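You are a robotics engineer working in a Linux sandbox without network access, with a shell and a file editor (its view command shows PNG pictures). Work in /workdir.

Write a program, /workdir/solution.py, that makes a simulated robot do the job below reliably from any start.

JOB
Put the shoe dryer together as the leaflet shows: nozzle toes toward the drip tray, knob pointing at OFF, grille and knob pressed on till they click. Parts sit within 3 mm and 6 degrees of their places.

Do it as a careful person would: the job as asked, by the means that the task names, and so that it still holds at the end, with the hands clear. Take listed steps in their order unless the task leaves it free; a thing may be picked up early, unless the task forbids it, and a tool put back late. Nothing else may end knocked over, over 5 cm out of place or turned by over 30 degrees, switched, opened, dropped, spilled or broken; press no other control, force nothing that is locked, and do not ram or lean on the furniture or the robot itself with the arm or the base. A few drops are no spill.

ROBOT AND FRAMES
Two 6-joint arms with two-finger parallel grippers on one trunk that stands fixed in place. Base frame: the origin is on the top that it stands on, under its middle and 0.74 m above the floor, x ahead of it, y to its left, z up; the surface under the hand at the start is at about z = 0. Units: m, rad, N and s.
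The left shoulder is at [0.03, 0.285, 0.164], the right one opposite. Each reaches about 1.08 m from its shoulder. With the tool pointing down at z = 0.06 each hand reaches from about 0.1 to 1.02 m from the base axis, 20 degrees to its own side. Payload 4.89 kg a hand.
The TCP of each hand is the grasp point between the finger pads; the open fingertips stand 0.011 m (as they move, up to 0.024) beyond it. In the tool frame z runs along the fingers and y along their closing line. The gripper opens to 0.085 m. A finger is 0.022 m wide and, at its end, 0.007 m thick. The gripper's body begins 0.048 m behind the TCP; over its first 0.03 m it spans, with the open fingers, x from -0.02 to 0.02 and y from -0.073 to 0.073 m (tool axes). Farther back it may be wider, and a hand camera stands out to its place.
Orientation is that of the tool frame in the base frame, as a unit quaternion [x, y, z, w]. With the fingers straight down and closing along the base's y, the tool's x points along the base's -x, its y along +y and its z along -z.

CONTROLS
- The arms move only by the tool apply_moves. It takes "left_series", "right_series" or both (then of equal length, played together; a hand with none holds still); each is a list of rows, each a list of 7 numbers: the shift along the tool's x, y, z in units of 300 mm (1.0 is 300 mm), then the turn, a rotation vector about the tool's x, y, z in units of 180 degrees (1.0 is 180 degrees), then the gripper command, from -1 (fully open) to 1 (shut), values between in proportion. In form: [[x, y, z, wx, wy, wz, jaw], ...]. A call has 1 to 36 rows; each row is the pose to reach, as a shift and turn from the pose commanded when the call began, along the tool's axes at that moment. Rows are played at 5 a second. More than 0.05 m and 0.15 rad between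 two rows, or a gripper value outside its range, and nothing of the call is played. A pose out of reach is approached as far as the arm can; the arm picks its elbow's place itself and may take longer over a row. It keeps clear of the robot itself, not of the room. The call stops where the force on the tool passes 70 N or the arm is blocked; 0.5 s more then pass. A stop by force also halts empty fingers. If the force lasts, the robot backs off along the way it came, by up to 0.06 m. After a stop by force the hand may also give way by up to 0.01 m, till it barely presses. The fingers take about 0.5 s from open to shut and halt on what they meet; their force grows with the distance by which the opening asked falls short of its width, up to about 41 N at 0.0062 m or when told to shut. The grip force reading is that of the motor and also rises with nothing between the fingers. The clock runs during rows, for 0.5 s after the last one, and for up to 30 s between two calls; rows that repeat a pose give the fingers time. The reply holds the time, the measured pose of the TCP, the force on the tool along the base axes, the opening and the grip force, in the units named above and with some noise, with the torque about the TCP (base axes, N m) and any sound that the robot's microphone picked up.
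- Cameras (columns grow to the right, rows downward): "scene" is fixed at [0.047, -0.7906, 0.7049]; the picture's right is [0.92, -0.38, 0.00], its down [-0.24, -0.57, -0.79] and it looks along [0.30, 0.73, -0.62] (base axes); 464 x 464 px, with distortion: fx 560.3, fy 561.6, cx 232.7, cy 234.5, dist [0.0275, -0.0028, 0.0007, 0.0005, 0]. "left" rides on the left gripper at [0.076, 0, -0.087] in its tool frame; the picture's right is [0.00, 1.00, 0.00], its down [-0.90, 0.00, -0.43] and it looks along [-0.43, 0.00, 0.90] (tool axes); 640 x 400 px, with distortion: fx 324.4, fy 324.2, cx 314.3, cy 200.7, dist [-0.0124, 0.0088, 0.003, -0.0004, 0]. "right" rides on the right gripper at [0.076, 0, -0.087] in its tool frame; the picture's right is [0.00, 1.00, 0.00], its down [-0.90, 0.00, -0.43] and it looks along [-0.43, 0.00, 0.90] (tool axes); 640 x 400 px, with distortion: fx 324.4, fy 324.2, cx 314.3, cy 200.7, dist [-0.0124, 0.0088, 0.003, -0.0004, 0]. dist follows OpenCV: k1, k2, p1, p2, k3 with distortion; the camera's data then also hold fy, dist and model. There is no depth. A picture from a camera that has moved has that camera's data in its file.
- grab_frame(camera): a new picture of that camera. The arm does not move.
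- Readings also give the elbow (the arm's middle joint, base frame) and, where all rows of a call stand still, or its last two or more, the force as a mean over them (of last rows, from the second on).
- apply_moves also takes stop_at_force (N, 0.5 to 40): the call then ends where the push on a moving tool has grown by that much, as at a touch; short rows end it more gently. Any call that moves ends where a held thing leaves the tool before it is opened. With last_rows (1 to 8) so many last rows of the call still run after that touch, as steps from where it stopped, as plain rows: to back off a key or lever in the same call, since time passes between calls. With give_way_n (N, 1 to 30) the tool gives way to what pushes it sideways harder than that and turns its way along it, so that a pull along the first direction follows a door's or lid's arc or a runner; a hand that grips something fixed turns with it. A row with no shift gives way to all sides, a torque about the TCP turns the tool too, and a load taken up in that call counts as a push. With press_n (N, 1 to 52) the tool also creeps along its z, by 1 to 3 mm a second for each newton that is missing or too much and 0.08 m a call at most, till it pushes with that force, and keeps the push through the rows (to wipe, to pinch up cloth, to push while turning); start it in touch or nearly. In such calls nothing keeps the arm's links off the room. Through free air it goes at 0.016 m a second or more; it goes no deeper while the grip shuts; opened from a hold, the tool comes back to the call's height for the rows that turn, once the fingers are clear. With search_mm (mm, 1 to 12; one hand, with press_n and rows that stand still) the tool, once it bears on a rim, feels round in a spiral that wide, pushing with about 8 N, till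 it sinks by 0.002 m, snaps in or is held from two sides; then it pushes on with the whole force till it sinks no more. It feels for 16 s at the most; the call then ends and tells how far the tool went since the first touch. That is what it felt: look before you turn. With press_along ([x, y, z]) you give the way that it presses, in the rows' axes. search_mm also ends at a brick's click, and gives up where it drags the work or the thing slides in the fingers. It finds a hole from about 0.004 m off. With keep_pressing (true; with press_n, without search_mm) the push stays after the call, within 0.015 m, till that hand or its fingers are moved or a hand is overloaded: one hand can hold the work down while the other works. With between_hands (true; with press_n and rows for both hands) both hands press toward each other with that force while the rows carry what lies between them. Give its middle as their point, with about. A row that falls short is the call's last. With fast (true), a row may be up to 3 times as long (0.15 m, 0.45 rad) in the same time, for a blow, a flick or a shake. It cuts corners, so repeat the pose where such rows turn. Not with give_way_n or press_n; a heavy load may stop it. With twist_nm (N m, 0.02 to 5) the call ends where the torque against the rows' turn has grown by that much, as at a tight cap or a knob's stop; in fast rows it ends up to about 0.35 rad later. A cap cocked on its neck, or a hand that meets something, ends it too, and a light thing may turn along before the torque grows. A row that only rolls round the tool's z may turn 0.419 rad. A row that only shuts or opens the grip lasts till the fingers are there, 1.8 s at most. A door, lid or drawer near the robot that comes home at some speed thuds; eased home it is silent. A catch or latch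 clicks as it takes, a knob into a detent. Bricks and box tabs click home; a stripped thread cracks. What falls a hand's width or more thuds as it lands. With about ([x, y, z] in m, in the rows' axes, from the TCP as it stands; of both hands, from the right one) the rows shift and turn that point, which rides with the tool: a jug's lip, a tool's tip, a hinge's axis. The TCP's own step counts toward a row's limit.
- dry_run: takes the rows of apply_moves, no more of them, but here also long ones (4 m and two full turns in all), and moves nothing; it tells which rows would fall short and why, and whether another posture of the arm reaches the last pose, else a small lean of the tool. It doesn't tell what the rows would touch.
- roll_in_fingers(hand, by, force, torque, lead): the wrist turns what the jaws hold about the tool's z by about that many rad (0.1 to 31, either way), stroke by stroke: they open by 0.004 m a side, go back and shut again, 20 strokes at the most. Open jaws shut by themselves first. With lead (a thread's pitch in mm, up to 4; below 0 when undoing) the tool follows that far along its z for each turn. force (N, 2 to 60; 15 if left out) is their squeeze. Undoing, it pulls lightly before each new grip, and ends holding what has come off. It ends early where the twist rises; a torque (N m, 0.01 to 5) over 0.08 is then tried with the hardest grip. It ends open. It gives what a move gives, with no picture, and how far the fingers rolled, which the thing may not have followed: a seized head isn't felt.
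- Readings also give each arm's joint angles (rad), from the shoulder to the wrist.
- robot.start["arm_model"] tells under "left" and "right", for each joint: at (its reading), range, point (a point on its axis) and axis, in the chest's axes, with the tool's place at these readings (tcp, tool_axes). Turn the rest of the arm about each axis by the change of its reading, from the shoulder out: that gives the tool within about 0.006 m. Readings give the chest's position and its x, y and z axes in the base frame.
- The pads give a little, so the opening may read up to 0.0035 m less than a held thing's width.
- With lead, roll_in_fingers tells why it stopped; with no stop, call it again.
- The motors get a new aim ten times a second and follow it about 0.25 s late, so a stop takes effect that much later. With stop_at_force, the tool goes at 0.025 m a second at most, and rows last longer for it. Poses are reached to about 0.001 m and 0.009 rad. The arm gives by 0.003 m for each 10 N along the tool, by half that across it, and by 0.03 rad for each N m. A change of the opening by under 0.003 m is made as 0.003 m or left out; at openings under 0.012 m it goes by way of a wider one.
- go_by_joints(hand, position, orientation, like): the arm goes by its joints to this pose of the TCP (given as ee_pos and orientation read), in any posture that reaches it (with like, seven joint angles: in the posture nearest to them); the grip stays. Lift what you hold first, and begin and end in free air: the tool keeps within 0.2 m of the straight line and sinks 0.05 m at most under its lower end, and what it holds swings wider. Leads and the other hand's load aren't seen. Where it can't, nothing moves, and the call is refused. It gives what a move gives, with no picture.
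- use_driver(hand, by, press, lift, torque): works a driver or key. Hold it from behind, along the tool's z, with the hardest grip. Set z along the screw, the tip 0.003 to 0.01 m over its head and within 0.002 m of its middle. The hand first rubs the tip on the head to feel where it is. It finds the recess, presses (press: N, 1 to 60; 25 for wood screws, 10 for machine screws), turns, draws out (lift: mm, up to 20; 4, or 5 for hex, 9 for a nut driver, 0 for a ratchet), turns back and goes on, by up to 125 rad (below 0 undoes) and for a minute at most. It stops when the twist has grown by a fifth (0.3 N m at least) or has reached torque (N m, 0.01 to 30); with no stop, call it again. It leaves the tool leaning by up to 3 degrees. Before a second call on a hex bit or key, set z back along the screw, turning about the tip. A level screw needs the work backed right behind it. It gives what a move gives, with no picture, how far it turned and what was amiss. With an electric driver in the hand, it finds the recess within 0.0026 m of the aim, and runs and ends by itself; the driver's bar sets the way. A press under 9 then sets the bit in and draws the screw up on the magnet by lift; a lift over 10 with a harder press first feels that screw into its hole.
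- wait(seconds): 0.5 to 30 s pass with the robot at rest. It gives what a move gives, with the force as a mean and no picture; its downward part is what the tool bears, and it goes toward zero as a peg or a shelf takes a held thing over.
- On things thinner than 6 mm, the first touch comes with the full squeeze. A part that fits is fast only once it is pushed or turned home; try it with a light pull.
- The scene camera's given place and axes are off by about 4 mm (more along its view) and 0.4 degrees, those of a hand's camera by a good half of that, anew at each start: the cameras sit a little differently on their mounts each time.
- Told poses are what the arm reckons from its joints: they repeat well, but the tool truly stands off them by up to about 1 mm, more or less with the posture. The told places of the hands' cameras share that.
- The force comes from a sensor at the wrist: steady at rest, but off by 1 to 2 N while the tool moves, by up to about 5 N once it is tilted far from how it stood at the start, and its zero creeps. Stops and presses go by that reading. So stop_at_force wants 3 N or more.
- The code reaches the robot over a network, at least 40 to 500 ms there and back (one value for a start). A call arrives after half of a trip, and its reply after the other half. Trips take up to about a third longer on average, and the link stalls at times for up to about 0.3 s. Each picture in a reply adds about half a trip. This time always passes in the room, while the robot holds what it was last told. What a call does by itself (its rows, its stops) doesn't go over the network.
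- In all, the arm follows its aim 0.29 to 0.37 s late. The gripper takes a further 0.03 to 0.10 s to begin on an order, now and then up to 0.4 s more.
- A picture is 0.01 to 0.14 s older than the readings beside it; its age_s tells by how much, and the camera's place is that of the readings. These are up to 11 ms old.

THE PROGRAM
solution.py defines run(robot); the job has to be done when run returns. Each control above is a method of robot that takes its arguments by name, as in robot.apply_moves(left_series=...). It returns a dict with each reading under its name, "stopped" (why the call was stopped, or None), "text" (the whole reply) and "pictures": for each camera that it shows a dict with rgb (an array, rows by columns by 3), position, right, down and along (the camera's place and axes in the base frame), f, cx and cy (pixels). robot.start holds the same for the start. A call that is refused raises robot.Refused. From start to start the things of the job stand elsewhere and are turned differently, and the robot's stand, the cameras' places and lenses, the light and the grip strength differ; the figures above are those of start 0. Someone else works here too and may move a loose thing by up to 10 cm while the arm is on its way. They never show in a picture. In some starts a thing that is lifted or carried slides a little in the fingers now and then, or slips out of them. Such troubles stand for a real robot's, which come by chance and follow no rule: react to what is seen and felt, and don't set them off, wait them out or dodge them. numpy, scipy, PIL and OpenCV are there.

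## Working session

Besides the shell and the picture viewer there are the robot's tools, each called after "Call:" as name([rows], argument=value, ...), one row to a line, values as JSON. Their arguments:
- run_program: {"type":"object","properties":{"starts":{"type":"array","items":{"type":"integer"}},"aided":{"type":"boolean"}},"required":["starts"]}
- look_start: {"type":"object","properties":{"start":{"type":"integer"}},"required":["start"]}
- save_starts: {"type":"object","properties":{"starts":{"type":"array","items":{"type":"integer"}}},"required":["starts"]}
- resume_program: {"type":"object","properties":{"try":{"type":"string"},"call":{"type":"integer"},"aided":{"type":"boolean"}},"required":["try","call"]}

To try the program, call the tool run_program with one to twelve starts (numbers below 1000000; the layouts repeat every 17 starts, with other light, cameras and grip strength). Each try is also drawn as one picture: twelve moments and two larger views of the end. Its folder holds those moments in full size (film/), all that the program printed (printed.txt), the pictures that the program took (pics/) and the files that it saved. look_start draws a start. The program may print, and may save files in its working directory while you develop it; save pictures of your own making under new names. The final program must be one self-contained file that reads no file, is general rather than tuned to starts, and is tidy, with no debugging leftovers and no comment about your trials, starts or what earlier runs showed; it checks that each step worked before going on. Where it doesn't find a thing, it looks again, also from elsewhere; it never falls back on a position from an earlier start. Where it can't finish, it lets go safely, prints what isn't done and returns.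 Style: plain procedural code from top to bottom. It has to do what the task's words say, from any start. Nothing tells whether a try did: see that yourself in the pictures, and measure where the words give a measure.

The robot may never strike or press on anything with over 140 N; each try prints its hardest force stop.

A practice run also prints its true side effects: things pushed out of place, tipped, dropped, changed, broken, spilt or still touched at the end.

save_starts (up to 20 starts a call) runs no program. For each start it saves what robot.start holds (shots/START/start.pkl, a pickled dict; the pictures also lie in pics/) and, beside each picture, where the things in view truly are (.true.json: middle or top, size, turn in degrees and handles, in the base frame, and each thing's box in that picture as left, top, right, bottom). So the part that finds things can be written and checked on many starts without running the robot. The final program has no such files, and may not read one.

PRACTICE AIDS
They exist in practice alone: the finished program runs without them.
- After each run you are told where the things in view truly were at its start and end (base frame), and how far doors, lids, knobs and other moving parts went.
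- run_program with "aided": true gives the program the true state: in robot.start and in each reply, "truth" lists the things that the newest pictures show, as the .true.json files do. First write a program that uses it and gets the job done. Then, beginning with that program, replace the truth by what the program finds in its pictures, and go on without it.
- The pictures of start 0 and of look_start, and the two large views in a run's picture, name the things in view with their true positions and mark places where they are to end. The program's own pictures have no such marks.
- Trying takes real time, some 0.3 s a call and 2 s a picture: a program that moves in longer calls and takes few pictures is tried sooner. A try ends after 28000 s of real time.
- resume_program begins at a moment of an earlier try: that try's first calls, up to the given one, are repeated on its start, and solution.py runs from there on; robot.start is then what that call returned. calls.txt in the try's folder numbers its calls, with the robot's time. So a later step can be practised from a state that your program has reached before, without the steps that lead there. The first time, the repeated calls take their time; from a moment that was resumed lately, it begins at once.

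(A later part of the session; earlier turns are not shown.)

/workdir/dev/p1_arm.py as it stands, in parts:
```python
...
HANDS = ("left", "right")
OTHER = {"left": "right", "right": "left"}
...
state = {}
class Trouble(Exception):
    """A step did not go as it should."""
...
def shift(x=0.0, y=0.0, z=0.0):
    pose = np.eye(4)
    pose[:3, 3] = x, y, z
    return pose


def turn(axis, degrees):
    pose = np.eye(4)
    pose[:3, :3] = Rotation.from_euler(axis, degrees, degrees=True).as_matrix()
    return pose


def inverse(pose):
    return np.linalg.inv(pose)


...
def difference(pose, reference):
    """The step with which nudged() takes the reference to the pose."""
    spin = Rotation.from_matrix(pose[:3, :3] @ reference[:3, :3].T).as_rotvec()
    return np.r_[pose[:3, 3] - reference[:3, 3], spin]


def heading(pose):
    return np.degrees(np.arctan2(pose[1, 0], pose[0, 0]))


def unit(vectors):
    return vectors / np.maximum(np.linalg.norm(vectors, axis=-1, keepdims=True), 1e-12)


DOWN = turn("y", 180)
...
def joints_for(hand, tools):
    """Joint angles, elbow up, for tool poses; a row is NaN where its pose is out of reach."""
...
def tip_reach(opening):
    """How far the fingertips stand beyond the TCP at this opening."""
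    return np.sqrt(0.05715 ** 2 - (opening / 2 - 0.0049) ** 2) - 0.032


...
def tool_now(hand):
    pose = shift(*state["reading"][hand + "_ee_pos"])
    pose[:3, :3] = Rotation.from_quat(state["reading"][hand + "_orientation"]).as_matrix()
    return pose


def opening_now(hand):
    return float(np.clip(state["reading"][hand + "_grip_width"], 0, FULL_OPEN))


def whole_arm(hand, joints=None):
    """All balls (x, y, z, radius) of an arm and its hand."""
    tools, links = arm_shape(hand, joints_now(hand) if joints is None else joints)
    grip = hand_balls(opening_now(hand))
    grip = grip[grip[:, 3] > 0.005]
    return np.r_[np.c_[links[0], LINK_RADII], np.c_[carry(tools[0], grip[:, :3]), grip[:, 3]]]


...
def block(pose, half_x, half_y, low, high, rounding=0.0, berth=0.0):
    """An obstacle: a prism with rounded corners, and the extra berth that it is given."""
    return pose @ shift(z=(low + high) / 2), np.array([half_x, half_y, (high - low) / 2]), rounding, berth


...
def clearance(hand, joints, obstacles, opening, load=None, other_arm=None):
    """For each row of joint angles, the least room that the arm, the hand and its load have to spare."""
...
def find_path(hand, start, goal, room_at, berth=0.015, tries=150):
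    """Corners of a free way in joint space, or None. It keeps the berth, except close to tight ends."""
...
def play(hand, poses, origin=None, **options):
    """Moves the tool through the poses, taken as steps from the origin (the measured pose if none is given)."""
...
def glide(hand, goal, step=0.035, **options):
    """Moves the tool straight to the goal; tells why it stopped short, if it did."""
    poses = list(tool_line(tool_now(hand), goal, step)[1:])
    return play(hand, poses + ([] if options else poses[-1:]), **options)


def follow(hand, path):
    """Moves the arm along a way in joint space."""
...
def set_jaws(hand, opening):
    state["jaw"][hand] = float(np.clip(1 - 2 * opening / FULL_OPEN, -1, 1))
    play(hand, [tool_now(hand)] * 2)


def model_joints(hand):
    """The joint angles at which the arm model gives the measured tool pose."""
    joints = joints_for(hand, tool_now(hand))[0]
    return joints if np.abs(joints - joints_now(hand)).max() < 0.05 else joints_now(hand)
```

```bash
cd /workdir; cat dev/x_collect.py; cat lay.py; python3 lay.py
```

```text
import pickle,time
CAM=np.eye(4); CAM[:3,:3]=np.array([[0,1,0],[-.903,0,-.43],[-.43,0,.903]]).T; CAM[:3,3]=.076,0,-.087
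CAM[:3,:3]=Rotation.from_matrix(CAM[:3,:3]).as_matrix()
def aim(eye,target,yaw):
    along=unit(np.array(target,float)-eye); f=np.array([np.cos(np.radians(yaw)),np.sin(np.radians(yaw)),0])
    right=unit(np.cross(f,along)); c=shift(*eye); c[:3,:3]=np.c_[right,np.cross(along,right),along]
    return c@inverse(CAM)
def run(robot):
    state.update(robot=robot,reading=robot.start,jaw={h:-1.0 for h in HANDS})
    truth={}; pics=[]
    def note(r):
        for t in r['truth']:
            for k in list(truth):
                if k[0]==t['name'] and (t['name'] not in('air tube','shoe nozzle') or np.hypot(*np.subtract(k[1],t['centre'])[:2])<.02): del truth[k]
            truth[(t['name'],tuple(t['centre']))]=t
    note(robot.start)
    def shot(h,tag):
        r=robot.grab_frame(camera=h); note(r); c=dict(r['pictures'][h]); c.update(hand=h,tag=tag,truth=r['truth'],reading={k:v for k,v in state['reading'].items() if k not in('pictures','truth','arm_model')}); pics.append(c)
    ext=np.max([(whole_arm(h)[:,:2]+whole_arm(h)[:,3:]).max(0) for h in HANDS],0)
    state['far wall']=max(.69,ext[0]+.012); state['left wall']=max(.54,ext[1]+.012)
    for h in HANDS:
        T=tool_now(h); T[2,3]=max(T[2,3],.34); glide(h,T)
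    obs=[block(shift(),1,1,0,.1),block(shift(.7,.02),.27,.36,0,.275)]
    def goto(h,T,quiet=False):
        q=joints_for(h,T)[0]; oa=whole_arm(OTHER[h]); t=time.time()
        p=None if np.isnan(q).any() else find_path(h,model_joints(h),q,lambda j:clearance(h,j,obs,.085,None,oa))
        if p is None:
            if not quiet: print('no path',h,T[:3,3].round(2))
            return False
        if len(p)>2: print('path',len(p),round(time.time()-t,2))
        follow(h,p); return True
    park={'left':aim((.42,.27,.46),(.42,.33,0),0),'right':aim((.40,-.40,.46),(.40,-.40,0),0)}
    goto('right',park['right']); shot('right','s'); goto('left',park['left']); shot('left','s')
    for h in HANDS:
        m=MIRROR[h]
        for eye,tg,yaw in (((.45,.08,.46),(.47,.05,0),0),((.24,.04,.42),(.16,.06,0),0),((.26,.16,.40),(.13,.26,0),-30),((.32,.27 if h=='left' else .52,.44),(.25,.42 if h=='left' else .5,0),0)):
            if goto(h,aim(np.array(eye)*m,np.array(tg)*m,yaw*m[1])): shot(h,'s')
        goto(h,park[h])
    print(len(truth),'things')
    if len(truth)>=13:
        obs.clear()
    for t in truth.values():
        obs.append(block(shift(*t['centre'][:2])@turn('z',t['yaw']),t['size'][0]/2,t['size'][1]/2 if t['tilt']==0 else .04,0,t['foot_top_z'][1],0,.005))
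    body=[t for t in truth.values() if t['name']=='dryer body'][0]
    B=shift(*body['centre'][:2])@turn('z',body['yaw'])@shift(y=.03)
    for h in HANDS:
        for yaw,off in((0,0),(90,15),(-90,15),(180,25)):
            f=np.array([np.cos(np.radians(yaw)),np.sin(np.radians(yaw)),0]); c=B[:3,3]+[0,0,.06]
            for y2 in (yaw,yaw+25,yaw-25):
                if goto(h,aim(c+.26*(UP*np.cos(np.radians(off))-f*np.sin(np.radians(off))),c+.02*f,y2),True): shot(h,'body'); break
        for t in list(truth.values()):
            if 'dryer' in t['name'] or (t['centre'][1]>0)!=(h=='left'): continue
            for y in sorted([(t['yaw']+90+k*180+180)%360-180 for k in(0,1)],key=abs):
                if goto(h,shift(*t['centre'][:2],max(.14,t['foot_top_z'][1]+.08))@turn('z',y)@DOWN,True): shot(h,'hover '+t['name']); break
            else: print('no hover',t['name'],t['centre'])
        goto(h,park[h])
    pickle.dump(dict(pics=pics,truth=list(truth.values())),open('data.pkl','wb'))
import json,pickle,sys
for s in range(17):
    th={}
    for c in ['scene','left','right']:
        for t in json.load(open(f'shots/{s}/pics/000_{c}.true.json'))['things']:
            th[(t['name'],tuple(t['centre']))]=t
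    st=pickle.load(open(f'shots/{s}/start.pkl','rb'))
    print('start',s,'cam',st['pictures']['scene']['position'],st['pictures']['scene']['rgb'].shape,st['pictures']['left']['rgb'].shape,st['pictures']['left']['f'],st['left_ee_pos'],st['right_ee_pos'])
    print('   ', '; '.join(f"{k[0]} {k[1][0]:.3f},{k[1][1]:.3f} {t['yaw']:.0f}"+(f" tilt{t['tilt']}" if t['tilt'] else '') for k,t in sorted(th.items())))
start 0 cam [ 0.047  -0.7906  0.7049] (464, 464, 3) (400, 640, 3) 324.4 [0.5324, 0.1766, 0.3038] [0.4994, -0.2558, 0.3628]
    air tube 0.164,0.084 -147; air tube 0.353,0.224 -170; air tube 0.470,-0.117 15; charcoal filter 0.459,0.239 162; drip tray 0.409,0.370 1; dryer body 0.316,-0.023 -87; dryer leaflet 0.617,-0.047 -90; fan grille 0.205,-0.334 -172; shoe nozzle 0.414,-0.324 -156; shoe nozzle 0.470,-0.211 27; timer knob 0.441,-0.432 -141
start 1 cam [0.0824 0.1712 1.1175] (464, 464, 3) (400, 640, 3) 324.4 [0.5286, 0.1878, 0.2827] [0.5302, -0.1844, 0.2913]
    air tube 0.452,0.397 -168; air tube 0.455,0.240 -24; air tube 0.459,0.058 -26; air tube 0.479,-0.102 149; charcoal filter 0.177,0.339 3; drip tray 0.290,0.404 -68; dryer body 0.283,0.043 -88; dryer leaflet 0.617,0.053 -90; fan grille 0.127,-0.254 -125; fan wheel 0.097,-0.133 9; shoe nozzle 0.360,-0.345 -37; shoe nozzle 0.397,-0.197 136; timer knob 0.200,-0.381 -4
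start 2 cam [-0.5273 -1.8152  1.284 ] (464, 464, 3) (400, 640, 3) 324.4 [0.4928, 0.2688, 0.355] [0.6534, -0.282, 0.2721]
    air tube 0.150,0.322 80; air tube 0.354,0.402 -94; air tube 0.366,0.327 113; air tube 0.544,0.306 0; charcoal filter 0.536,0.232 -128; drip tray 0.259,0.277 -77; dryer body 0.304,-0.052 -91; dryer leaflet 0.563,-0.061 -91; fan wheel 0.483,-0.354 -7; shoe nozzle 0.328,-0.332 133; shoe nozzle 0.357,-0.480 84; timer knob 0.208,-0.419 8
start 3 cam [-0.0353  0.073   1.0686] (464, 464, 3) (400, 640, 3) 324.4 [0.5227, 0.2034, 0.3462] [0.5549, -0.271, 0.2788]
    air tube 0.373,0.295 -148; air tube 0.387,0.221 -86; air tube 0.440,0.010 -159; air tube 0.492,0.274 -7; charcoal filter 0.432,0.142 175; drip tray 0.107,0.201 -101; dryer body 0.283,-0.074 -95; dryer leaflet 0.617,-0.047 -90; fan grille 0.273,-0.361 62; fan wheel 0.075,-0.283 -157; shoe nozzle 0.401,-0.438 0; shoe nozzle 0.448,-0.259 -42; timer knob 0.177,-0.371 -44
start 4 cam [-0.2906 -1.4057  1.1512] (464, 464, 3) (400, 640, 3) 324.4 [0.5812, 0.2332, 0.3418] [0.5676, -0.3195, 0.3054]
    air tube 0.371,0.333 -13; air tube 0.439,0.098 -44; air tube 0.445,0.230 115; air tube 0.447,-0.038 -162; charcoal filter 0.185,0.382 90; drip tray 0.202,0.211 25; dryer body 0.303,-0.047 -90; dryer leaflet 0.617,-0.047 -90; fan grille 0.229,-0.417 170; shoe nozzle 0.438,-0.300 85; shoe nozzle 0.444,-0.405 -66; timer knob 0.427,-0.521 45
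start 5 cam [ 0.055  -0.8398  0.4569] (464, 464, 3) (400, 640, 3) 324.4 [0.5217, 0.4237, 0.3147] [0.5568, -0.0662, 0.3463]
    air tube 0.109,0.170 151; air tube 0.409,0.268 -180; air tube 0.441,0.058 -5; air tube 0.453,-0.016 141; charcoal filter 0.455,0.400 106; drip tray 0.240,0.384 -75; dryer body 0.303,0.053 -90; dryer leaflet 0.617,0.053 -90; fan grille 0.199,-0.208 -49; fan wheel 0.354,-0.205 -9; shoe nozzle 0.443,-0.191 -7; shoe nozzle 0.504,-0.330 -167; timer knob 0.362,-0.329 -56
start 6 cam [-0.0826  0.08    1.0891] (464, 464, 3) (400, 640, 3) 324.4 [0.5621, 0.2451, 0.3372] [0.5603, -0.202, 0.3144]
    air tube 0.288,0.223 -11; air tube 0.381,0.236 -144; air tube 0.412,0.382 125; air tube 0.477,0.091 177; charcoal filter 0.320,0.311 63; drip tray 0.128,0.217 -143; dryer body 0.330,-0.056 -4; dryer leaflet 0.617,-0.047 -90; fan grille 0.219,-0.349 -102; fan wheel 0.037,-0.280 -104; shoe nozzle 0.246,-0.219 73; shoe nozzle 0.400,-0.291 129; timer knob 0.345,-0.465 106
start 7 cam [-0.2731 -1.3792  1.1418] (464, 464, 3) (400, 640, 3) 324.4 [0.583, 0.1695, 0.3027] [0.5563, -0.2716, 0.3118]
    air tube 0.405,0.177 88; air tube 0.429,0.252 28; air tube 0.455,-0.060 -83; charcoal filter 0.508,0.206 95; drip tray 0.113,0.125 85; dryer body 0.303,-0.047 -90; dryer leaflet 0.611,-0.074 -86; fan grille 0.202,-0.408 -168; fan wheel 0.196,-0.301 -175; shoe nozzle 0.362,-0.438 151; shoe nozzle 0.388,-0.284 -119; timer knob 0.244,-0.507 72
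start 8 cam [-0.2244  0.1363  1.4583] (464, 464, 3) (400, 640, 3) 324.4 [0.3051, 0.24, 0.365] [0.5526, -0.1018, 0.3151]
    air tube 0.134,0.233 86; air tube 0.359,0.249 41; air tube 0.369,0.417 -73; air tube 0.425,0.199 -5; charcoal filter 0.356,0.337 -26; drip tray 0.266,0.360 -97; dryer body 0.269,-0.003 166; dryer leaflet 0.599,-0.016 -90; fan grille 0.109,-0.277 148; fan wheel 0.222,-0.198 166; shoe nozzle 0.369,-0.193 96; shoe nozzle 0.387,-0.299 -108; timer knob 0.454,-0.377 114
start 9 cam [-0.1011  0.0121  0.84  ] (464, 464, 3) (400, 640, 3) 324.4 [0.4608, 0.4542, 0.2981] [0.5571, -0.0677, 0.342]
    air tube 0.312,0.299 -156; air tube 0.436,0.419 144; air tube 0.448,0.334 -101; charcoal filter 0.025,0.202 76; drip tray 0.184,0.375 -90; dryer body 0.250,0.051 -92; dryer leaflet 0.509,0.046 -104; fan grille 0.199,-0.317 -31; fan wheel -0.025,-0.131 0; shoe nozzle 0.287,-0.189 37; shoe nozzle 0.434,-0.303 40; timer knob 0.293,-0.308 -41
start 10 cam [0.0487 0.0812 1.1263] (464, 464, 3) (400, 640, 3) 324.4 [0.6354, 0.1766, 0.2804] [0.6111, -0.3754, 0.3224]
    air tube 0.130,-0.049 166; air tube 0.162,0.115 -26; air tube 0.379,0.356 -54; air tube 0.457,0.034 -138; charcoal filter 0.473,0.161 -19; drip tray 0.131,0.266 1; dryer body 0.310,-0.045 -93; dryer leaflet 0.617,-0.076 -89; fan grille 0.199,-0.340 33; fan wheel 0.136,-0.205 -94; shoe nozzle 0.339,-0.414 -40; shoe nozzle 0.416,-0.287 -140; timer knob 0.403,-0.511 -134
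start 11 cam [-0.7206 -1.6957  1.3006] (464, 464, 3) (400, 640, 3) 324.4 [0.6184, 0.2292, 0.328] [0.4997, -0.2555, 0.2783]
    air tube 0.137,0.120 -57; air tube 0.382,0.249 -35; air tube 0.442,-0.014 -5; air tube 0.442,0.341 157; charcoal filter 0.059,0.257 -1; drip tray 0.233,0.263 -90; dryer body 0.282,-0.067 90; dryer leaflet 0.616,-0.036 -91; fan grille 0.180,-0.355 -11; fan wheel 0.165,-0.506 -42; shoe nozzle 0.368,-0.284 -66; shoe nozzle 0.489,-0.332 -172; timer knob 0.277,-0.382 30
start 12 cam [-0.2754 -0.4417  1.2432] (464, 464, 3) (400, 640, 3) 324.4 [0.4749, 0.2988, 0.3606] [0.5514, -0.1041, 0.2661]
    air tube 0.056,0.182 88; air tube 0.331,0.516 169; air tube 0.405,0.334 29; air tube 0.413,0.095 -74; charcoal filter 0.144,0.242 75 tilt90; drip tray 0.216,0.401 -95; dryer body 0.272,0.085 -89; dryer leaflet 0.565,0.114 -91; fan grille 0.150,-0.282 139; fan wheel 0.082,-0.091 -163; shoe nozzle 0.209,-0.143 -87; shoe nozzle 0.319,-0.292 135
start 13 cam [0.0434 0.0728 1.1307] (464, 464, 3) (400, 640, 3) 324.4 [0.5621, 0.4827, 0.3013] [0.5596, -0.0352, 0.3509]
    air tube 0.355,0.309 -111; air tube 0.438,0.030 -170; air tube 0.445,0.289 100; air tube 0.449,0.501 138; charcoal filter 0.490,0.371 102; drip tray 0.238,0.417 -100; dryer body 0.303,0.053 -90; dryer leaflet 0.589,0.016 -91; fan grille 0.259,-0.184 -80; fan wheel 0.128,-0.190 26; shoe nozzle 0.389,-0.386 88; shoe nozzle 0.426,-0.198 50; timer knob 0.248,-0.389 -110
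start 14 cam [0.0219 0.2874 1.0655] (464, 464, 3) (400, 640, 3) 324.4 [0.4957, 0.2627, 0.311] [0.5191, -0.2127, 0.2804]
    air tube 0.143,0.106 78; air tube 0.297,0.366 42; air tube 0.448,0.183 113; air tube 0.465,0.022 58; charcoal filter 0.319,0.175 -166; drip tray 0.197,0.286 -98; dryer body 0.320,-0.059 -89; dryer leaflet 0.617,-0.037 -88; fan grille 0.195,-0.365 -99; fan wheel 0.137,-0.127 -87; shoe nozzle 0.379,-0.283 163; shoe nozzle 0.471,-0.394 50; timer knob 0.260,-0.456 -64
start 15 cam [ 0.0791 -0.0063  1.1195] (464, 464, 3) (400, 640, 3) 324.4 [0.5908, 0.3018, 0.2747] [0.5839, -0.2998, 0.3408]
    air tube 0.322,0.407 -97; air tube 0.363,0.302 60; air tube 0.469,-0.038 -82; air tube 0.477,0.077 -24; charcoal filter 0.399,0.199 17; drip tray 0.189,0.334 99; dryer body 0.301,-0.016 -91; dryer leaflet 0.618,0.023 -89; fan grille 0.147,-0.305 17; fan wheel 0.147,-0.198 17; shoe nozzle 0.370,-0.335 -81; shoe nozzle 0.490,-0.257 -180; timer knob 0.311,-0.410 50
start 16 cam [ 0.003  -0.7312  0.5494] (464, 464, 3) (400, 640, 3) 324.4 [0.4998, 0.4591, 0.2681] [0.3869, 0.0348, 0.3426]
    air tube 0.327,0.466 10; air tube 0.349,0.373 138; air tube 0.437,0.490 23; charcoal filter 0.204,0.162 95; drip tray 0.245,0.421 -100; dryer body 0.387,0.062 -89; dryer leaflet 0.610,0.075 -91; fan wheel 0.160,-0.035 122; shoe nozzle 0.364,-0.165 110; shoe nozzle 0.516,-0.209 14; timer knob 0.253,-0.338 -164
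```

View /workdir/start0/pics/000_scene.png

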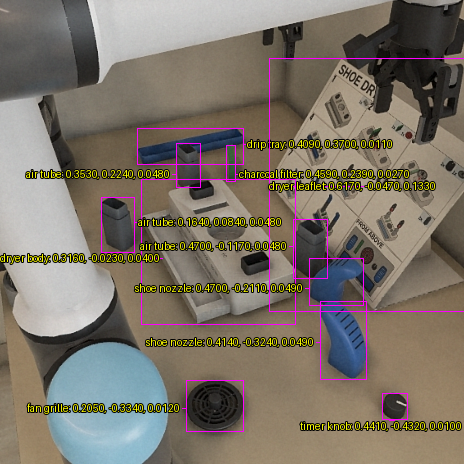

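```bash
cd /workdir; ls runs/006_start5 runs/005_start5; cat dev/sheet.py dev/dsheet.py dev/xlib.py; cat shots/0/pics/000_scene.true.json | head -c 3500; python3 dev/dsheet.py runs/007_start0/data.pkl s
```

```text
runs/005_start5:
calls.txt
empty_side-90.pkl
empty_side-90_r.pk
empty_side0.pkl
empty_side0_r.pk
empty_side90.pkl
empty_side90_r.pk
film
film.png
grille_t0.pkl
grille_t1.pkl
grille_t2.pkl
grille_t3.pkl
knob_t0.pkl
knob_t1.pkl
knob_t2.pkl
knob_t3.pkl
l0.pkl
pics
printed.txt
solution.py
wheel_t0.pkl
wheel_t1.pkl
wheel_t2.pkl
wheel_t3.pkl

runs/006_start5:
body00.pkl
body01.pkl
body02.pkl
body03.pkl
body04.pkl
body05.pkl
body06.pkl
body07.pkl
body08.pkl
body09.pkl
body10.pkl
body11.pkl
body12.pkl
body13.pkl
body14.pkl
body15.pkl
body16.pkl
calls.txt
film
film.png
grille_held.pkl
grille_side-90.pkl
grille_side-90_r.pk
grille_side0.pkl
grille_side0_r.pk
grille_under.pkl
grille_under_r.pk
knob_held.pkl
knob_side-90.pkl
knob_side-90_r.pk
knob_side0.pkl
knob_side0_r.pk
knob_under.pkl
knob_under_r.pk
nozzle_held.pkl
nozzle_side-90.pkl
nozzle_side-90_r.pk
nozzle_side0.pkl
nozzle_side0_r.pk
nozzle_under.pkl
nozzle_under_r.pk
pics
printed.txt
solution.py
tube_held.pkl
tube_side-90.pkl
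tube_side-90_r.pk
tube_side0.pkl
tube_side0_r.pk
tube_under.pkl
tube_under_r.pk
wheel_held.pkl
wheel_side-90.pkl
wheel_side-90_r.pk
wheel_side0.pkl
wheel_side0_r.pk
wheel_under.pkl
wheel_under_r.pk
import sys,pickle,cv2,numpy as np
out=sys.argv[1]; cols=int(sys.argv[2]); sc=float(sys.argv[3]); rot='r' in sys.argv[4]
ims=[]
for f in sys.argv[5:]:
    im=pickle.load(open(f,'rb'))['rgb'][:,:,::-1] if f.endswith('pkl') else cv2.imread(f)
    if rot: im=im[::-1,::-1]
    im=cv2.resize(np.ascontiguousarray(im),None,fx=sc,fy=sc,interpolation=cv2.INTER_CUBIC if sc>1 else cv2.INTER_AREA)
    cv2.putText(im,f.split('/')[-1],(4,14),0,.45,(0,255,255),1)
    ims.append(im)
H=max(i.shape[0] for i in ims);W=max(i.shape[1] for i in ims)
o=np.zeros((H*((len(ims)+cols-1)//cols),W*cols,3),np.uint8)
for k,i in enumerate(ims): o[k//cols*H:k//cols*H+i.shape[0],k%cols*W:k%cols*W+i.shape[1]]=i
cv2.imwrite('/workdir/pics/'+out+'.png',o)
import sys,pickle,cv2,numpy as np
d=pickle.load(open(sys.argv[1],'rb')); ims=[]
for i,c in enumerate(d['pics']):
    if c['tag'].startswith(sys.argv[2]):
        im=cv2.resize(np.ascontiguousarray(c['rgb'][::-1,::-1,::-1]),None,fx=.6,fy=.6,interpolation=cv2.INTER_AREA)
        cv2.putText(im,f"{i} {c['hand']} {c['tag']}",(4,14),0,.45,(0,255,255),1); ims.append(im)
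ims+=[ims[0]*0]*(-len(ims)%4)
cv2.imwrite('/workdir/pics/a.png',np.vstack([np.hstack(ims[i:i+4]) for i in range(0,len(ims),4)]))
print([(t['name'],t['centre']) for t in d['truth'] if t['name'] not in('air tube','shoe nozzle')])
import numpy as np, pickle, cv2, time
from scipy.spatial.transform import Rotation as Rot
S={}
def setup(robot):
    S['r']=robot; S['last']=robot.start; S['n']=0
    for h in('left','right'):
        S[h]=dict(p=np.array(robot.start[h+'_ee_pos'],float),R=Rot.from_quat(robot.start[h+'_orientation']).as_matrix(),jaw=-1.0)
def down(yaw,pitch=0.):
    return Rot.from_euler('z',yaw,degrees=True).as_matrix()@Rot.from_euler('y',pitch,degrees=True).as_matrix()@np.diag([-1.,1,-1])
def show(r,h,tag=''):
    print(tag,'t',r['time_s'],'stopped',r['stopped'],'pos',r[h+'_ee_pos'],'rpy',np.round(Rot.from_matrix(Rot.from_quat(r[h+'_orientation']).as_matrix()@np.diag([-1.,1,-1])).as_euler('xyz',degrees=True),2),'F',r[h+'_ft_force'],'T',r[h+'_ft_torque'],'w',r[h+'_grip_width'],'gf',r[h+'_grasp_force'],'q',r[h+'_joint angles'],[ (k,r[k]) for k in r if 'sound' in k],list(r.get('pictures',{})))
def go(h,p=None,R=None,jaw=None,step=0.04,rstep=0.14,hold=0,**kw):
    a=S[h]; p=a['p'] if p is None else np.array(p,float); R=a['R'] if R is None else R
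    jaw=a['jaw'] if jaw is None else jaw
    d=a['R'].T@(p-a['p']); w=Rot.from_matrix(a['R'].T@R).as_rotvec()
    n=max(1,int(np.ceil(max(np.linalg.norm(d)/step,np.linalg.norm(w)/rstep))))
    rows=[list(d*k/n/0.3)+list(w*k/n/np.pi)+[jaw] for k in range(1,n+1)]
    rows+=rows[-1:]*hold
    r=S['r'].apply_moves(**{h+'_series':[[float(x) for x in q] for q in rows]},**kw)
    a['p'],a['R'],a['jaw']=p,R,jaw
    if r['stopped'] or kw:
        a['p']=np.array(r[h+'_ee_pos'],float); a['R']=Rot.from_quat(r[h+'_orientation']).as_matrix()
    S['last']=r
    return r
def shot(h,name=None):
    r=S['r'].grab_frame(camera=h)
    pic=dict(r['pictures'][h]); pic['truth']=r.get('truth'); pic['hand']=h
    for k in r:
        if k.startswith(h+'_'): pic[k[len(h)+1:]]=r[k]
    if 'ee_pos' not in pic and h!='scene':
        for k in S['last']:
            if k.startswith(h+'_'): pic[k[len(h)+1:]]=S['last'][k]
    S['n']+=1
    name=name or f"v{S['n']:03d}"
    pickle.dump(pic,open(name+'.pkl','wb'))
    return r
def look(h,target,dist,yaw,pitch):
    R=down(yaw,pitch)
    cam=np.array(target)-dist*(R@np.array([-.43,0,.903]))
    return go(h,cam-R@np.array([.076,0,-.087]),R,hold=1)
{"time_s": 0.0, "things": [{"name": "dryer body", "centre": [0.316, -0.023, 0.04], "size": [0.32, 0.18, 0.08], "yaw": -87.0, "tilt": 0, "foot_top_z": [0.0, 0.08], "box": [141, 179, 295, 324]}, {"name": "charcoal filter", "centre": [0.459, 0.239, 0.027], "size": [0.014, 0.07, 0.054], "yaw": 162.0, "tilt": 0, "foot_top_z": [0.0, 0.054], "box": [226, 145, 235, 181]}, {"name": "drip tray", "centre": [0.409, 0.37, 0.011], "size": [0.26, 0.045, 0.022], "yaw": 1.0, "tilt": 0, "foot_top_z": [0.0, 0.022], "box": [137, 128, 243, 164]}, {"name": "air tube", "centre": [0.353, 0.224, 0.048], "size": [0.036, 0.052, 0.095], "yaw":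 -170.0, "tilt": 0, "foot_top_z": [0.0, 0.095], "box": [176, 143, 200, 187]}, {"name": "air tube", "centre": [0.47, -0.117, 0.048], "size": [0.036, 0.052, 0.095], "yaw": 15.0, "tilt": 0, "foot_top_z": [0.0, 0.095], "box": [293, 219, 327, 278]}, {"name": "air tube", "centre": [0.164, 0.084, 0.048], "size": [0.036, 0.052, 0.095], "yaw": -147.0, "tilt": 0, "foot_top_z": [0.0, 0.095], "box": [101, 197, 134, 252]}, {"name": "shoe nozzle", "centre": [0.47, -0.211, 0.049], "size": [0.042, 0.08, 0.099], "yaw": 27.0, "tilt": 0, "foot_top_z": [0.0, 0.099], "box": [309, 258, 363, 305]}, {"name": "shoe nozzle", "centre": [0.414, -0.324, 0.049], "size": [0.042, 0.08, 0.099], "yaw": -156.0, "tilt": 0, "foot_top_z": [0.0, 0.099], "box": [320, 301, 366, 379]}, {"name": "fan grille", "centre": [0.205, -0.334, 0.012], "size": [0.082, 0.082, 0.024], "yaw": -172.0, "tilt": 0, "foot_top_z": [0.0, 0.024], "box": [186, 380, 243, 431]}, {"name": "timer knob", "centre": [0.441, -0.432, 0.01], "size": [0.031, 0.032, 0.02], "yaw": -141.0, "tilt": 0, "foot_top_z": [0.0, 0.02], "box": [382, 393, 407, 419]}, {"name": "dryer leaflet", "centre": [0.617, -0.047, 0.133], "size": [0.42, 0.193, 0.265], "yaw": -90.0, "tilt": 0, "foot_top_z": [0.0, 0.265], "box": [269, 58, 469, 311]}]}[('toddler shoe', [0.171, -0.905, 0.022]), ('shoe cream jar', [0.296, -0.815, 0.019]), ('suede brush', [0.331, -0.905, 0.014]), ('brown carton left top flap', [0.331, -1.065, 0.009]), ('brown carton front top flap', [0.335, -1.1, 0.002]), ('fan wheel', [0.053, -0.206, 0.014]), ('dryer body', [0.316, -0.023, 0.04]), ('charcoal filter', [0.459, 0.239, 0.027]), ('drip tray', [0.409, 0.37, 0.011]), ('fan grille', [0.205, -0.334, 0.012]), ('timer knob', [0.441, -0.432, 0.01]), ('shoe lace packet', [0.381, -0.81, 0.011]), ('dryer leaflet',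 [0.617, -0.047, 0.133])]
```

View /workdir/pics/a.png

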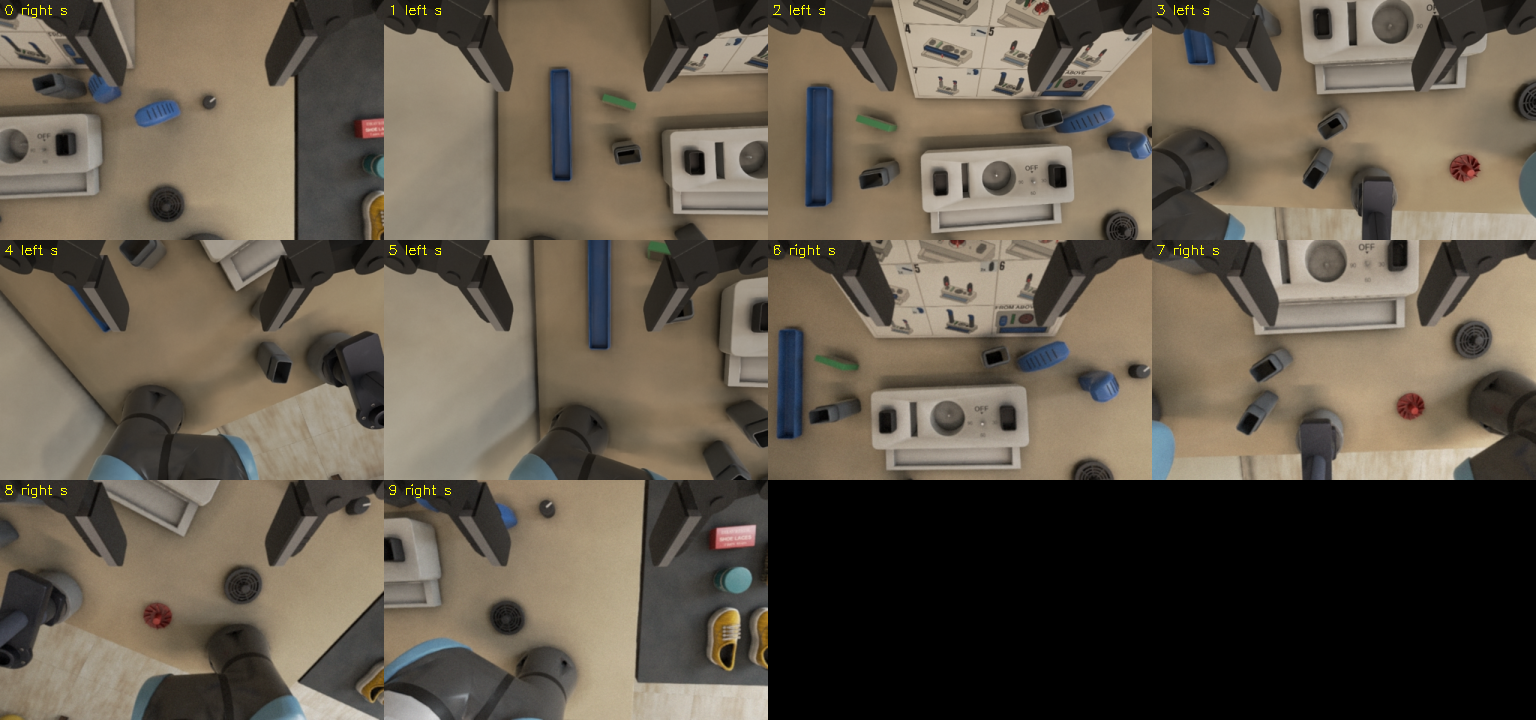

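```bash
cd /workdir; R=runs/006_start5; python3 dev/sheet.py b 3 0.8 r $R/{wheel,knob,grille,tube,nozzle}_{side0,side-90,held}.pkl
```

```text
(no output)
```

View /workdir/pics/b.png

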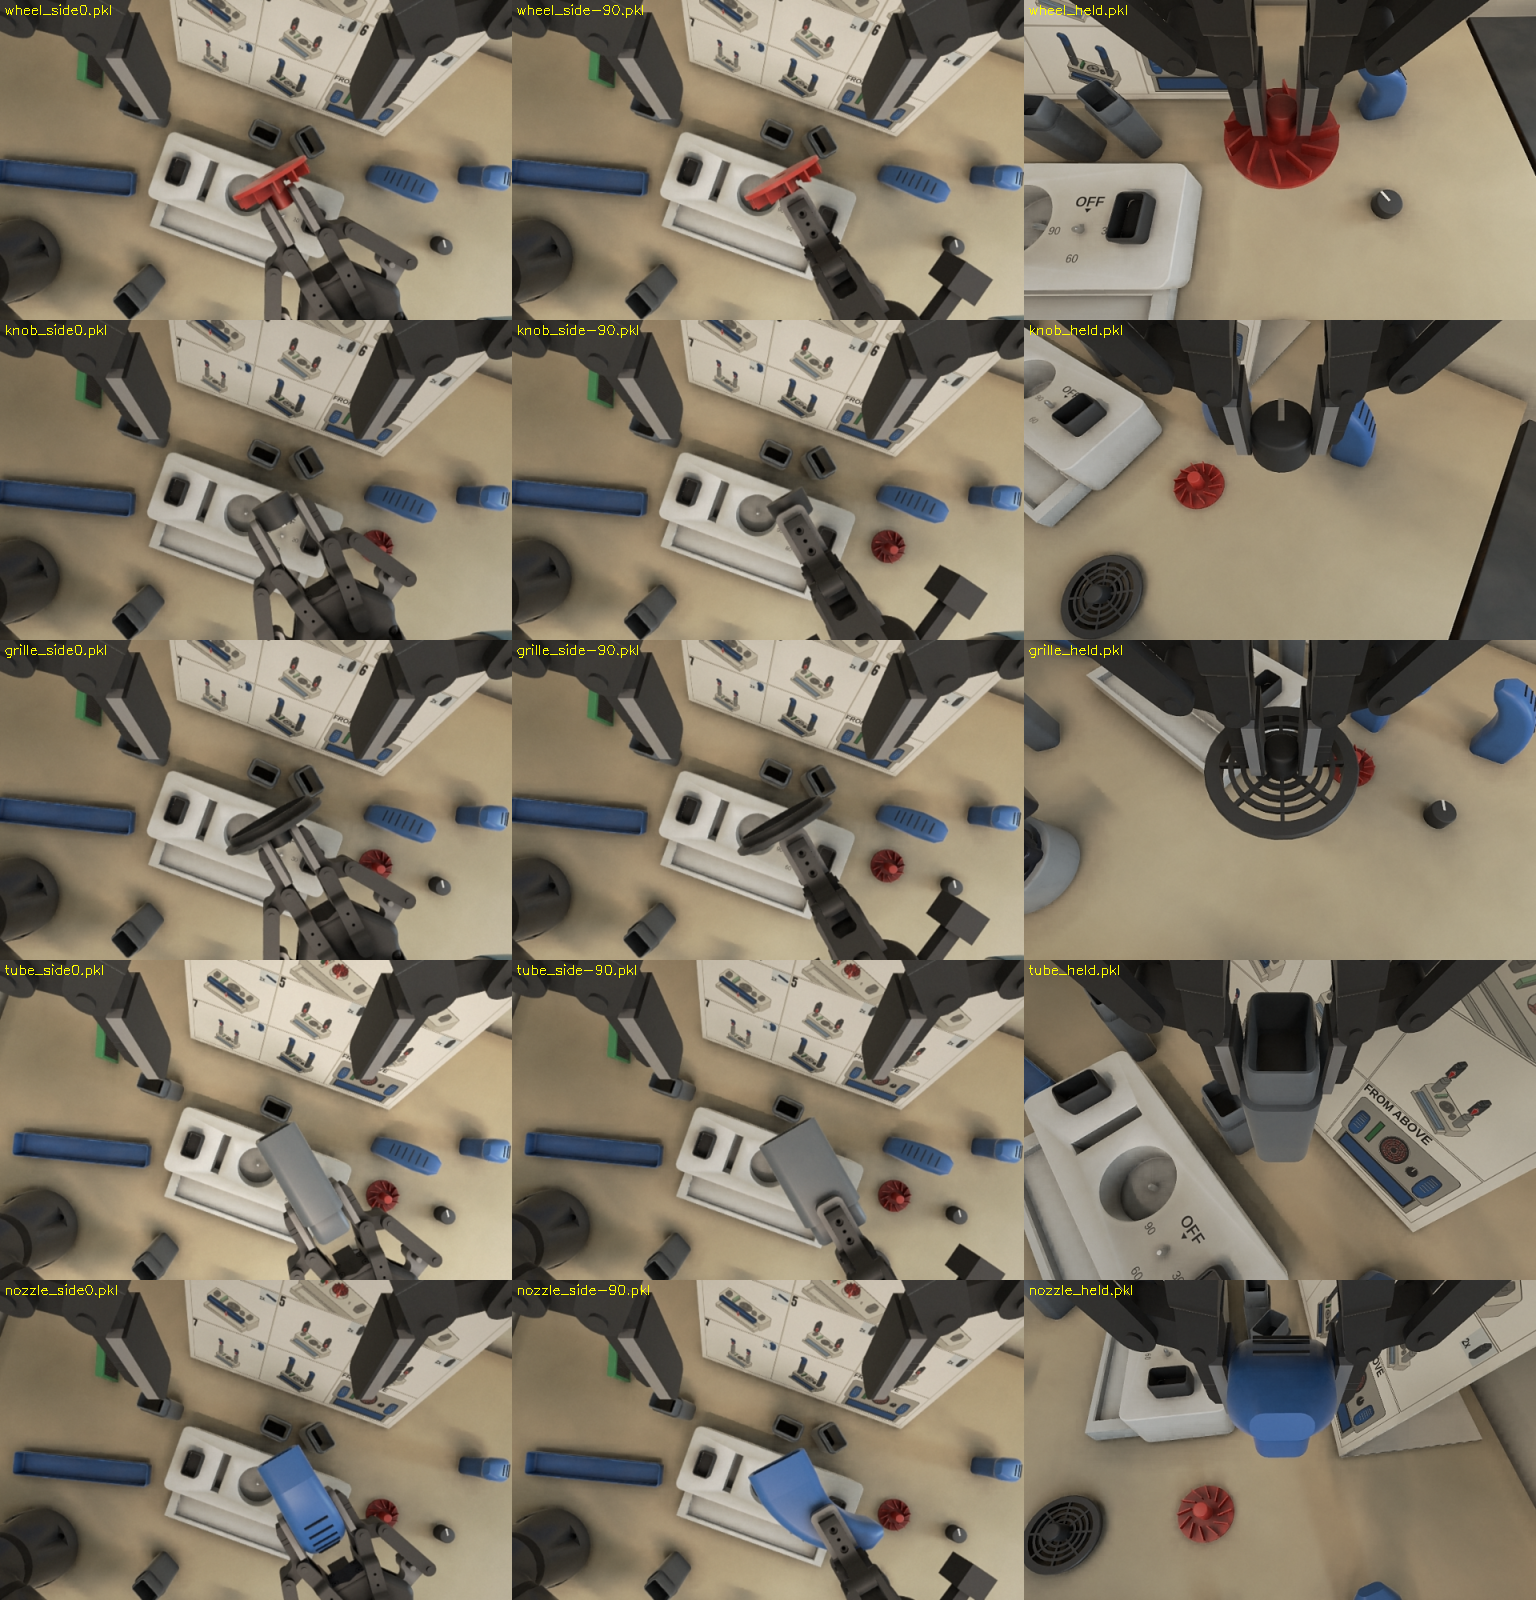

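```bash
cd /workdir; cat > dev/x_base.py <<'EOF'
import pickle,time
CAM=np.eye(4); CAM[:3,:3]=np.array([[0,1,0],[-.903,0,-.43],[-.43,0,.903]]).T; CAM[:3,3]=.076,0,-.087
CAM[:3,:3]=Rotation.from_matrix(CAM[:3,:3]).as_matrix()
def aim(eye,target,yaw):
    along=unit(np.array(target,float)-eye); f=np.array([np.cos(np.radians(yaw)),np.sin(np.radians(yaw)),0])
    right=unit(np.cross(f,along)); c=shift(*eye); c[:3,:3]=np.c_[right,np.cross(along,right),along]
    return c@inverse(CAM)
PICS=[]; OBS=[block(shift(),1,1,0,.1),block(shift(.7,.05),.19,.22,0,.275)]
PARK={'left':aim((.42,.40,.46),(.42,.40,0),0),'right':aim((.40,-.40,.46),(.40,-.40,0),0)}
def shot(h,tag,names=()):
    r=state['robot'].grab_frame(camera=h); c=dict(r['pictures'][h]); c.update(hand=h,tag=tag,truth=r['truth'],reading={k:v for k,v in state['reading'].items() if k not in('pictures','truth','arm_model')}); PICS.append(c)
    for t in r['truth']:
        if t['name'] in names and (t['centre'][2]>.012 and abs(t['centre'][1]-.05)<.2 and t['centre'][0]<.42 or t['name'] not in('air tube','shoe nozzle')): print('   truth',tag,t['name'],t['centre'],t['yaw'],t['tilt'],t['foot_top_z'],{k:v for k,v in t.items() if k not in('name','centre','yaw','tilt','foot_top_z','size','box')})
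def goto(h,T):
    q=joints_for(h,T)[0]; oa=whole_arm(OTHER[h])
    p=None if np.isnan(q).any() else find_path(h,model_joints(h),q,lambda j:clearance(h,j,OBS,opening_now(h),None,oa))
    if p is None: raise Trouble(f'no path {h} {T[:3,3]} {q}')
    follow(h,p)
def log(h,tag,ref=None):
    r=state['reading']; d=difference(tool_now(h),ref)*1000 if ref is not None else np.r_[tool_now(h)[:3,3]*1000,0,0,0]
    extra={k:v for k,v in r.items() if not k.startswith(('left_','right_','chest')) and k not in('pictures','truth','text','stopped','time_s')}
    print(tag,np.round(d,1),'F',np.round(r[h+'_ft_force'],1),'T',np.round(r[h+'_ft_torque'],2),'w',r[h+'_grip_width'],(r['stopped'] or '')[:70],extra or '')
def pick(h,T,op,lift=.2):
    goto(h,shift(z=max(.2-T[2,3],.1))@T); set_jaws(h,op); glide(h,shift(z=.03)@T); glide(h,T,.01); set_jaws(h,0); log(h,' grip',T); glide(h,shift(z=lift)@T)
def begin(robot):
    state.update(robot=robot,reading=robot.start,jaw={h:-1.0 for h in HANDS}); state['far wall']=.735; state['left wall']=.685
EOF
cat > dev/x_insert.py <<'EOF'
def run(robot):
    begin(robot)
    try: main(robot)
    finally: pickle.dump(dict(pics=PICS,truth=[]),open('data.pkl','wb'))
def probe(h,P,start,offs,B,depth=.004):
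    for o in offs:
        Q=shift(*(B[:3,:3]@[o[0]/1000,o[1]/1000,0]))@P
        glide(h,shift(z=start)@Q,.02); glide(h,shift(z=-depth)@Q,.003,stop_at_force=4); log(h,f' off {o}',P)
        glide(h,shift(z=start-(tool_now(h)[2,3]-P[2,3]))@tool_now(h),.02)
def main(robot):
    B=shift(.333,.053)@turn('z',-90)
    goto('right',PARK['right']); goto('left',PARK['left'])
    def job(h,name,src,G,op,dst,start,offs,presses,depth=.004):
        print('==',name)
        pick(h,src@G,op); P=dst@G
        goto(h,shift(z=.24-P[2,3])@P if P[2,3]<.17 else shift(z=.08)@P); shot(h,'held '+name,[name]); glide(h,shift(z=start)@P); shot(h,'over '+name,[name])
        probe(h,P,start,offs,B,depth)
        glide(h,shift(z=start)@P,.02); glide(h,shift(z=-depth)@P,.003,stop_at_force=4); log(h,' centre',P)
        for n in presses:
            play(h,[tool_now(h)]*8,press_n=n); log(h,f' press {n}',P)
            if n==presses[-1]: print(state['reading']['text'][-500:])
        shot(h,'in '+name,[name])
        set_jaws(h,opening_now(h)+.012); glide(h,shift(z=.07)@tool_now(h)); shot(h,'after '+name,[name,'dryer body']); glide(h,shift(z=.06)@tool_now(h))
    def grip(ztip,w,yaw=0,x=0,y=0): return shift(x,y,ztip+tip_reach(w))@turn('z',yaw)@DOWN
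    job('left','charcoal filter',shift(.455,.4)@turn('z',106),grip(.043,.014,-90),.04,B@shift(-.07,0,.02)@turn('z',180),.046,[(3,0),(2,0),(1,0),(0,3),(0,2)],[8],.02)
    goto('left',PARK['left'])
    job('right','fan wheel',shift(.354,-.205),grip(.016,.016),.04,B@shift(0,0,.03)@turn('z',90),.036,[(4,0),(3,0),(2,0),(1,0)],[6,15],.02)
    job('right','timer knob',shift(.362,-.329)@turn('z',-56),grip(.007,.031,90),.055,B@shift(.07,-.01,.06),.024,[(4,0),(3,0),(2,0),(1,0)],[6,10,15,22,30])
    job('right','fan grille',shift(.199,-.208),grip(.014,.018),.04,B@shift(0,0,.053)@turn('z',90),.014,[(4,0),(3,0),(2,0),(1,0)],[6,10,15,22,30])
    goto('right',PARK['right'])
    job('left','drip tray',shift(.24,.384)@turn('z',-75),grip(.015,.002,0,0,.0215),.03,B@shift(0,-.09,.006)@turn('z',180),.03,[(3,0),(2,0),(0,-3),(0,-2),(0,1)],[6],.008)
    job('left','air tube',shift(.409,.268)@turn('z',180),grip(.05,.036,90),.06,B@shift(-.12,0,.06),.026,[(4,0),(3,0),(2,0),(1,0),(0,3),(0,2)],[6,10,15,22,30])
    job('left','air tube',shift(.109,.17)@turn('z',151),grip(.05,.036,-90),.06,B@shift(-.12,0,.135)@turn('z',180),.026,[(3,0),(2,0),(1,0),(0,2)],[6,10,15,22,30])
    OBS.append(block(B@shift(-.12),.02,.03,0,.23))
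    goto('left',PARK['left'])
    job('right','shoe nozzle',shift(.443,-.191)@turn('z',-7)@shift(y=.014),grip(.047,.041,90),.07,B@shift(.12,0,.06),.026,[(3,0),(2,0),(1,0),(0,2)],[6,10,15,22,30])
    goto('right',PARK['right']); shot('right','end')
EOF
cat dev/p1_arm.py dev/x_base.py dev/x_insert.py > solution.py; python3 -c "
exec(open('solution.py').read())
def grip(ztip,w,yaw=0,x=0,y=0): return shift(x,y,ztip+tip_reach(w))@turn('z',yaw)@DOWN
B=shift(.333,.053)@turn('z',-90)
for h,src,G,dst in [('left',shift(.455,.4)@turn('z',106),grip(.043,.014,-90),B@shift(-.07,0,.02)@turn('z',180)),('right',shift(.354,-.205),grip(.016,.016),B@shift(0,0,.03)@turn('z',90)),('right',shift(.362,-.329)@turn('z',-56),grip(.007,.031,90),B@shift(.07,-.01,.06)),('right',shift(.199,-.208),grip(.014,.018),B@shift(0,0,.053)@turn('z',90)),('left',shift(.24,.384)@turn('z',-75),grip(.015,.002,0,0,.0215),B@shift(0,-.09,.006)@turn('z',180)),('left',shift(.409,.268)@turn('z',180),grip(.05,.036,90),B@shift(-.12,0,.06)),('left',shift(.109,.17)@turn('z',151),grip(.05,.036,-90),B@shift(-.12,0,.135)@turn('z',180)),('right',shift(.443,-.191)@turn('z',-7)@shift(y=.014),grip(.047,.041,90),B@shift(.12,0,.06))]:
    state['far wall']=.735; state['left wall']=.685
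    q=joints_for(h,[src@G,dst@G]); print(q.round(2),clearance(h,q,OBS[1:],.04).round(3),heading(src@G@DOWN).round(),heading(dst@G@DOWN).round())
"; cat runs/008_start5/printed.txt | tail -5
```

```text
[[-0.3  -0.01  2.37  2.36  1.57 -0.02]
 [ 0.49 -0.03  2.32  2.29  1.57  0.49]] [0.047 0.067] 16.0 0.0
[[ 0.25 -0.02  2.48  2.47  1.57  0.25]
 [ 0.8   0.32  1.96  2.28  1.57  0.8 ]] [0.02 0.05] 0.0 0.0
[[-0.15 -0.12  2.61  2.49  1.57 -0.74]
 [ 0.71  0.14  2.12  2.27  1.57  0.71]] [0.01 0.07] 34.0 0.0
[[ 0.43 -0.4   2.74  2.35  1.57  0.43]
 [ 0.8   0.28  1.94  2.22  1.57  0.8 ]] [0.015 0.071] 0.0 0.0
[[ nan  nan  nan  nan  nan  nan]
 [0.82 0.06 2.38 2.44 1.57 2.39]] [-1.     0.025] -75.0 90.0
[[ 0.05 -0.06  2.4   2.34  1.57 -1.52]
 [ 0.36 -0.22  2.33  2.12  1.57  0.36]] [0.031 0.092] -90.0 0.0
[[ 0.82 -0.51  2.68  2.16  1.57  1.89]
 [ 0.36 -0.31  2.19  1.88  1.57  0.36]] [0.042 0.092] 61.0 0.0
[[ 0.26  0.13  2.22  2.34  1.57 -1.18]
 [ 0.61 -0.    2.16  2.16  1.57  0.61]] [-0.     0.092] 83.0 0.0
no hover air tube [0.109, 0.17, 0.048]
no hover air tube [0.441, 0.058, 0.048]
path 4 0.34
no hover air tube [0.453, -0.016, 0.048]
path 3 0.06
```

```bash
cd /workdir; python3 - <<'EOF'
s=open('dev/x_insert.py').read()
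s=s.replace("""    goto('right',PARK['right'])
    job('left','drip tray'""","""    goto('right',PARK['right']); goto('left',shift(.5,.52,.62)@turn('y',-30)@DOWN)
    job('right','drip tray'""")
s=s.replace("""[6],.008)
""","""[6],.008)
    goto('right',PARK['right'])
""")
open('dev/x_insert.py','w').write(s)
EOF
cat dev/p1_arm.py dev/x_base.py dev/x_insert.py > solution.py; python3 -c "
exec(open('solution.py').read())
def grip(ztip,w,yaw=0,x=0,y=0): return shift(x,y,ztip+tip_reach(w))@turn('z',yaw)@DOWN
B=shift(.333,.053)@turn('z',-90)
state['far wall']=.735; state['left wall']=.685
state['reading']={'left_grip_width':.085}
ql=joints_for('left',shift(.5,.52,.62)@turn('y',-30)@DOWN)[0]; print(ql,clearance('left',ql,OBS,.085))
oa=whole_arm('left',ql)
for h,src,G,dst in [('right',shift(.24,.384)@turn('z',-75),grip(.015,.002,0,0,.0215),B@shift(0,-.09,.006)),('right',shift(.24,.384)@turn('z',-75),grip(.015,.002,180,0,.0215),B@shift(0,-.09,.006)@turn('z',180)),('right',shift(.24,.384)@turn('z',-75),grip(.015,.002,180,0,-.0215),B@shift(0,-.09,.006))]:
    q=joints_for(h,[src@G,shift(z=.2)@src@G,dst@G]); print(q.round(2),clearance(h,q,OBS[1:],.04,None,oa).round(3),heading(src@G@DOWN).round(),heading(dst@G@DOWN).round())
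"
```

```text
[-0.71619915 -0.26821466  1.25589536  1.39841043  1.23633414 -0.64590234] [0.05253734]
[[1.17 0.97 0.92 1.89 1.57 2.48]
 [1.17 0.91 0.52 1.42 1.57 2.48]
 [0.9  0.3  2.07 2.37 1.57 2.47]] [-0.03   0.009  0.025] -75.0 -90.0
[[ 1.17  0.97  0.92  1.89  1.57 -0.67]
 [ 1.17  0.91  0.52  1.42  1.57 -0.67]
 [ 0.97  0.27  2.12  2.39  1.57  2.54]] [-0.03   0.009  0.025] 105.0 -90.0
[[ 1.21  0.92  1.02  1.94  1.57 -0.62]
 [ 1.21  0.82  0.67  1.5   1.57 -0.62]
 [ 0.97  0.27  2.12  2.39  1.57 -0.6 ]] [-0.056 -0.028  0.025] 105.0 90.0
```

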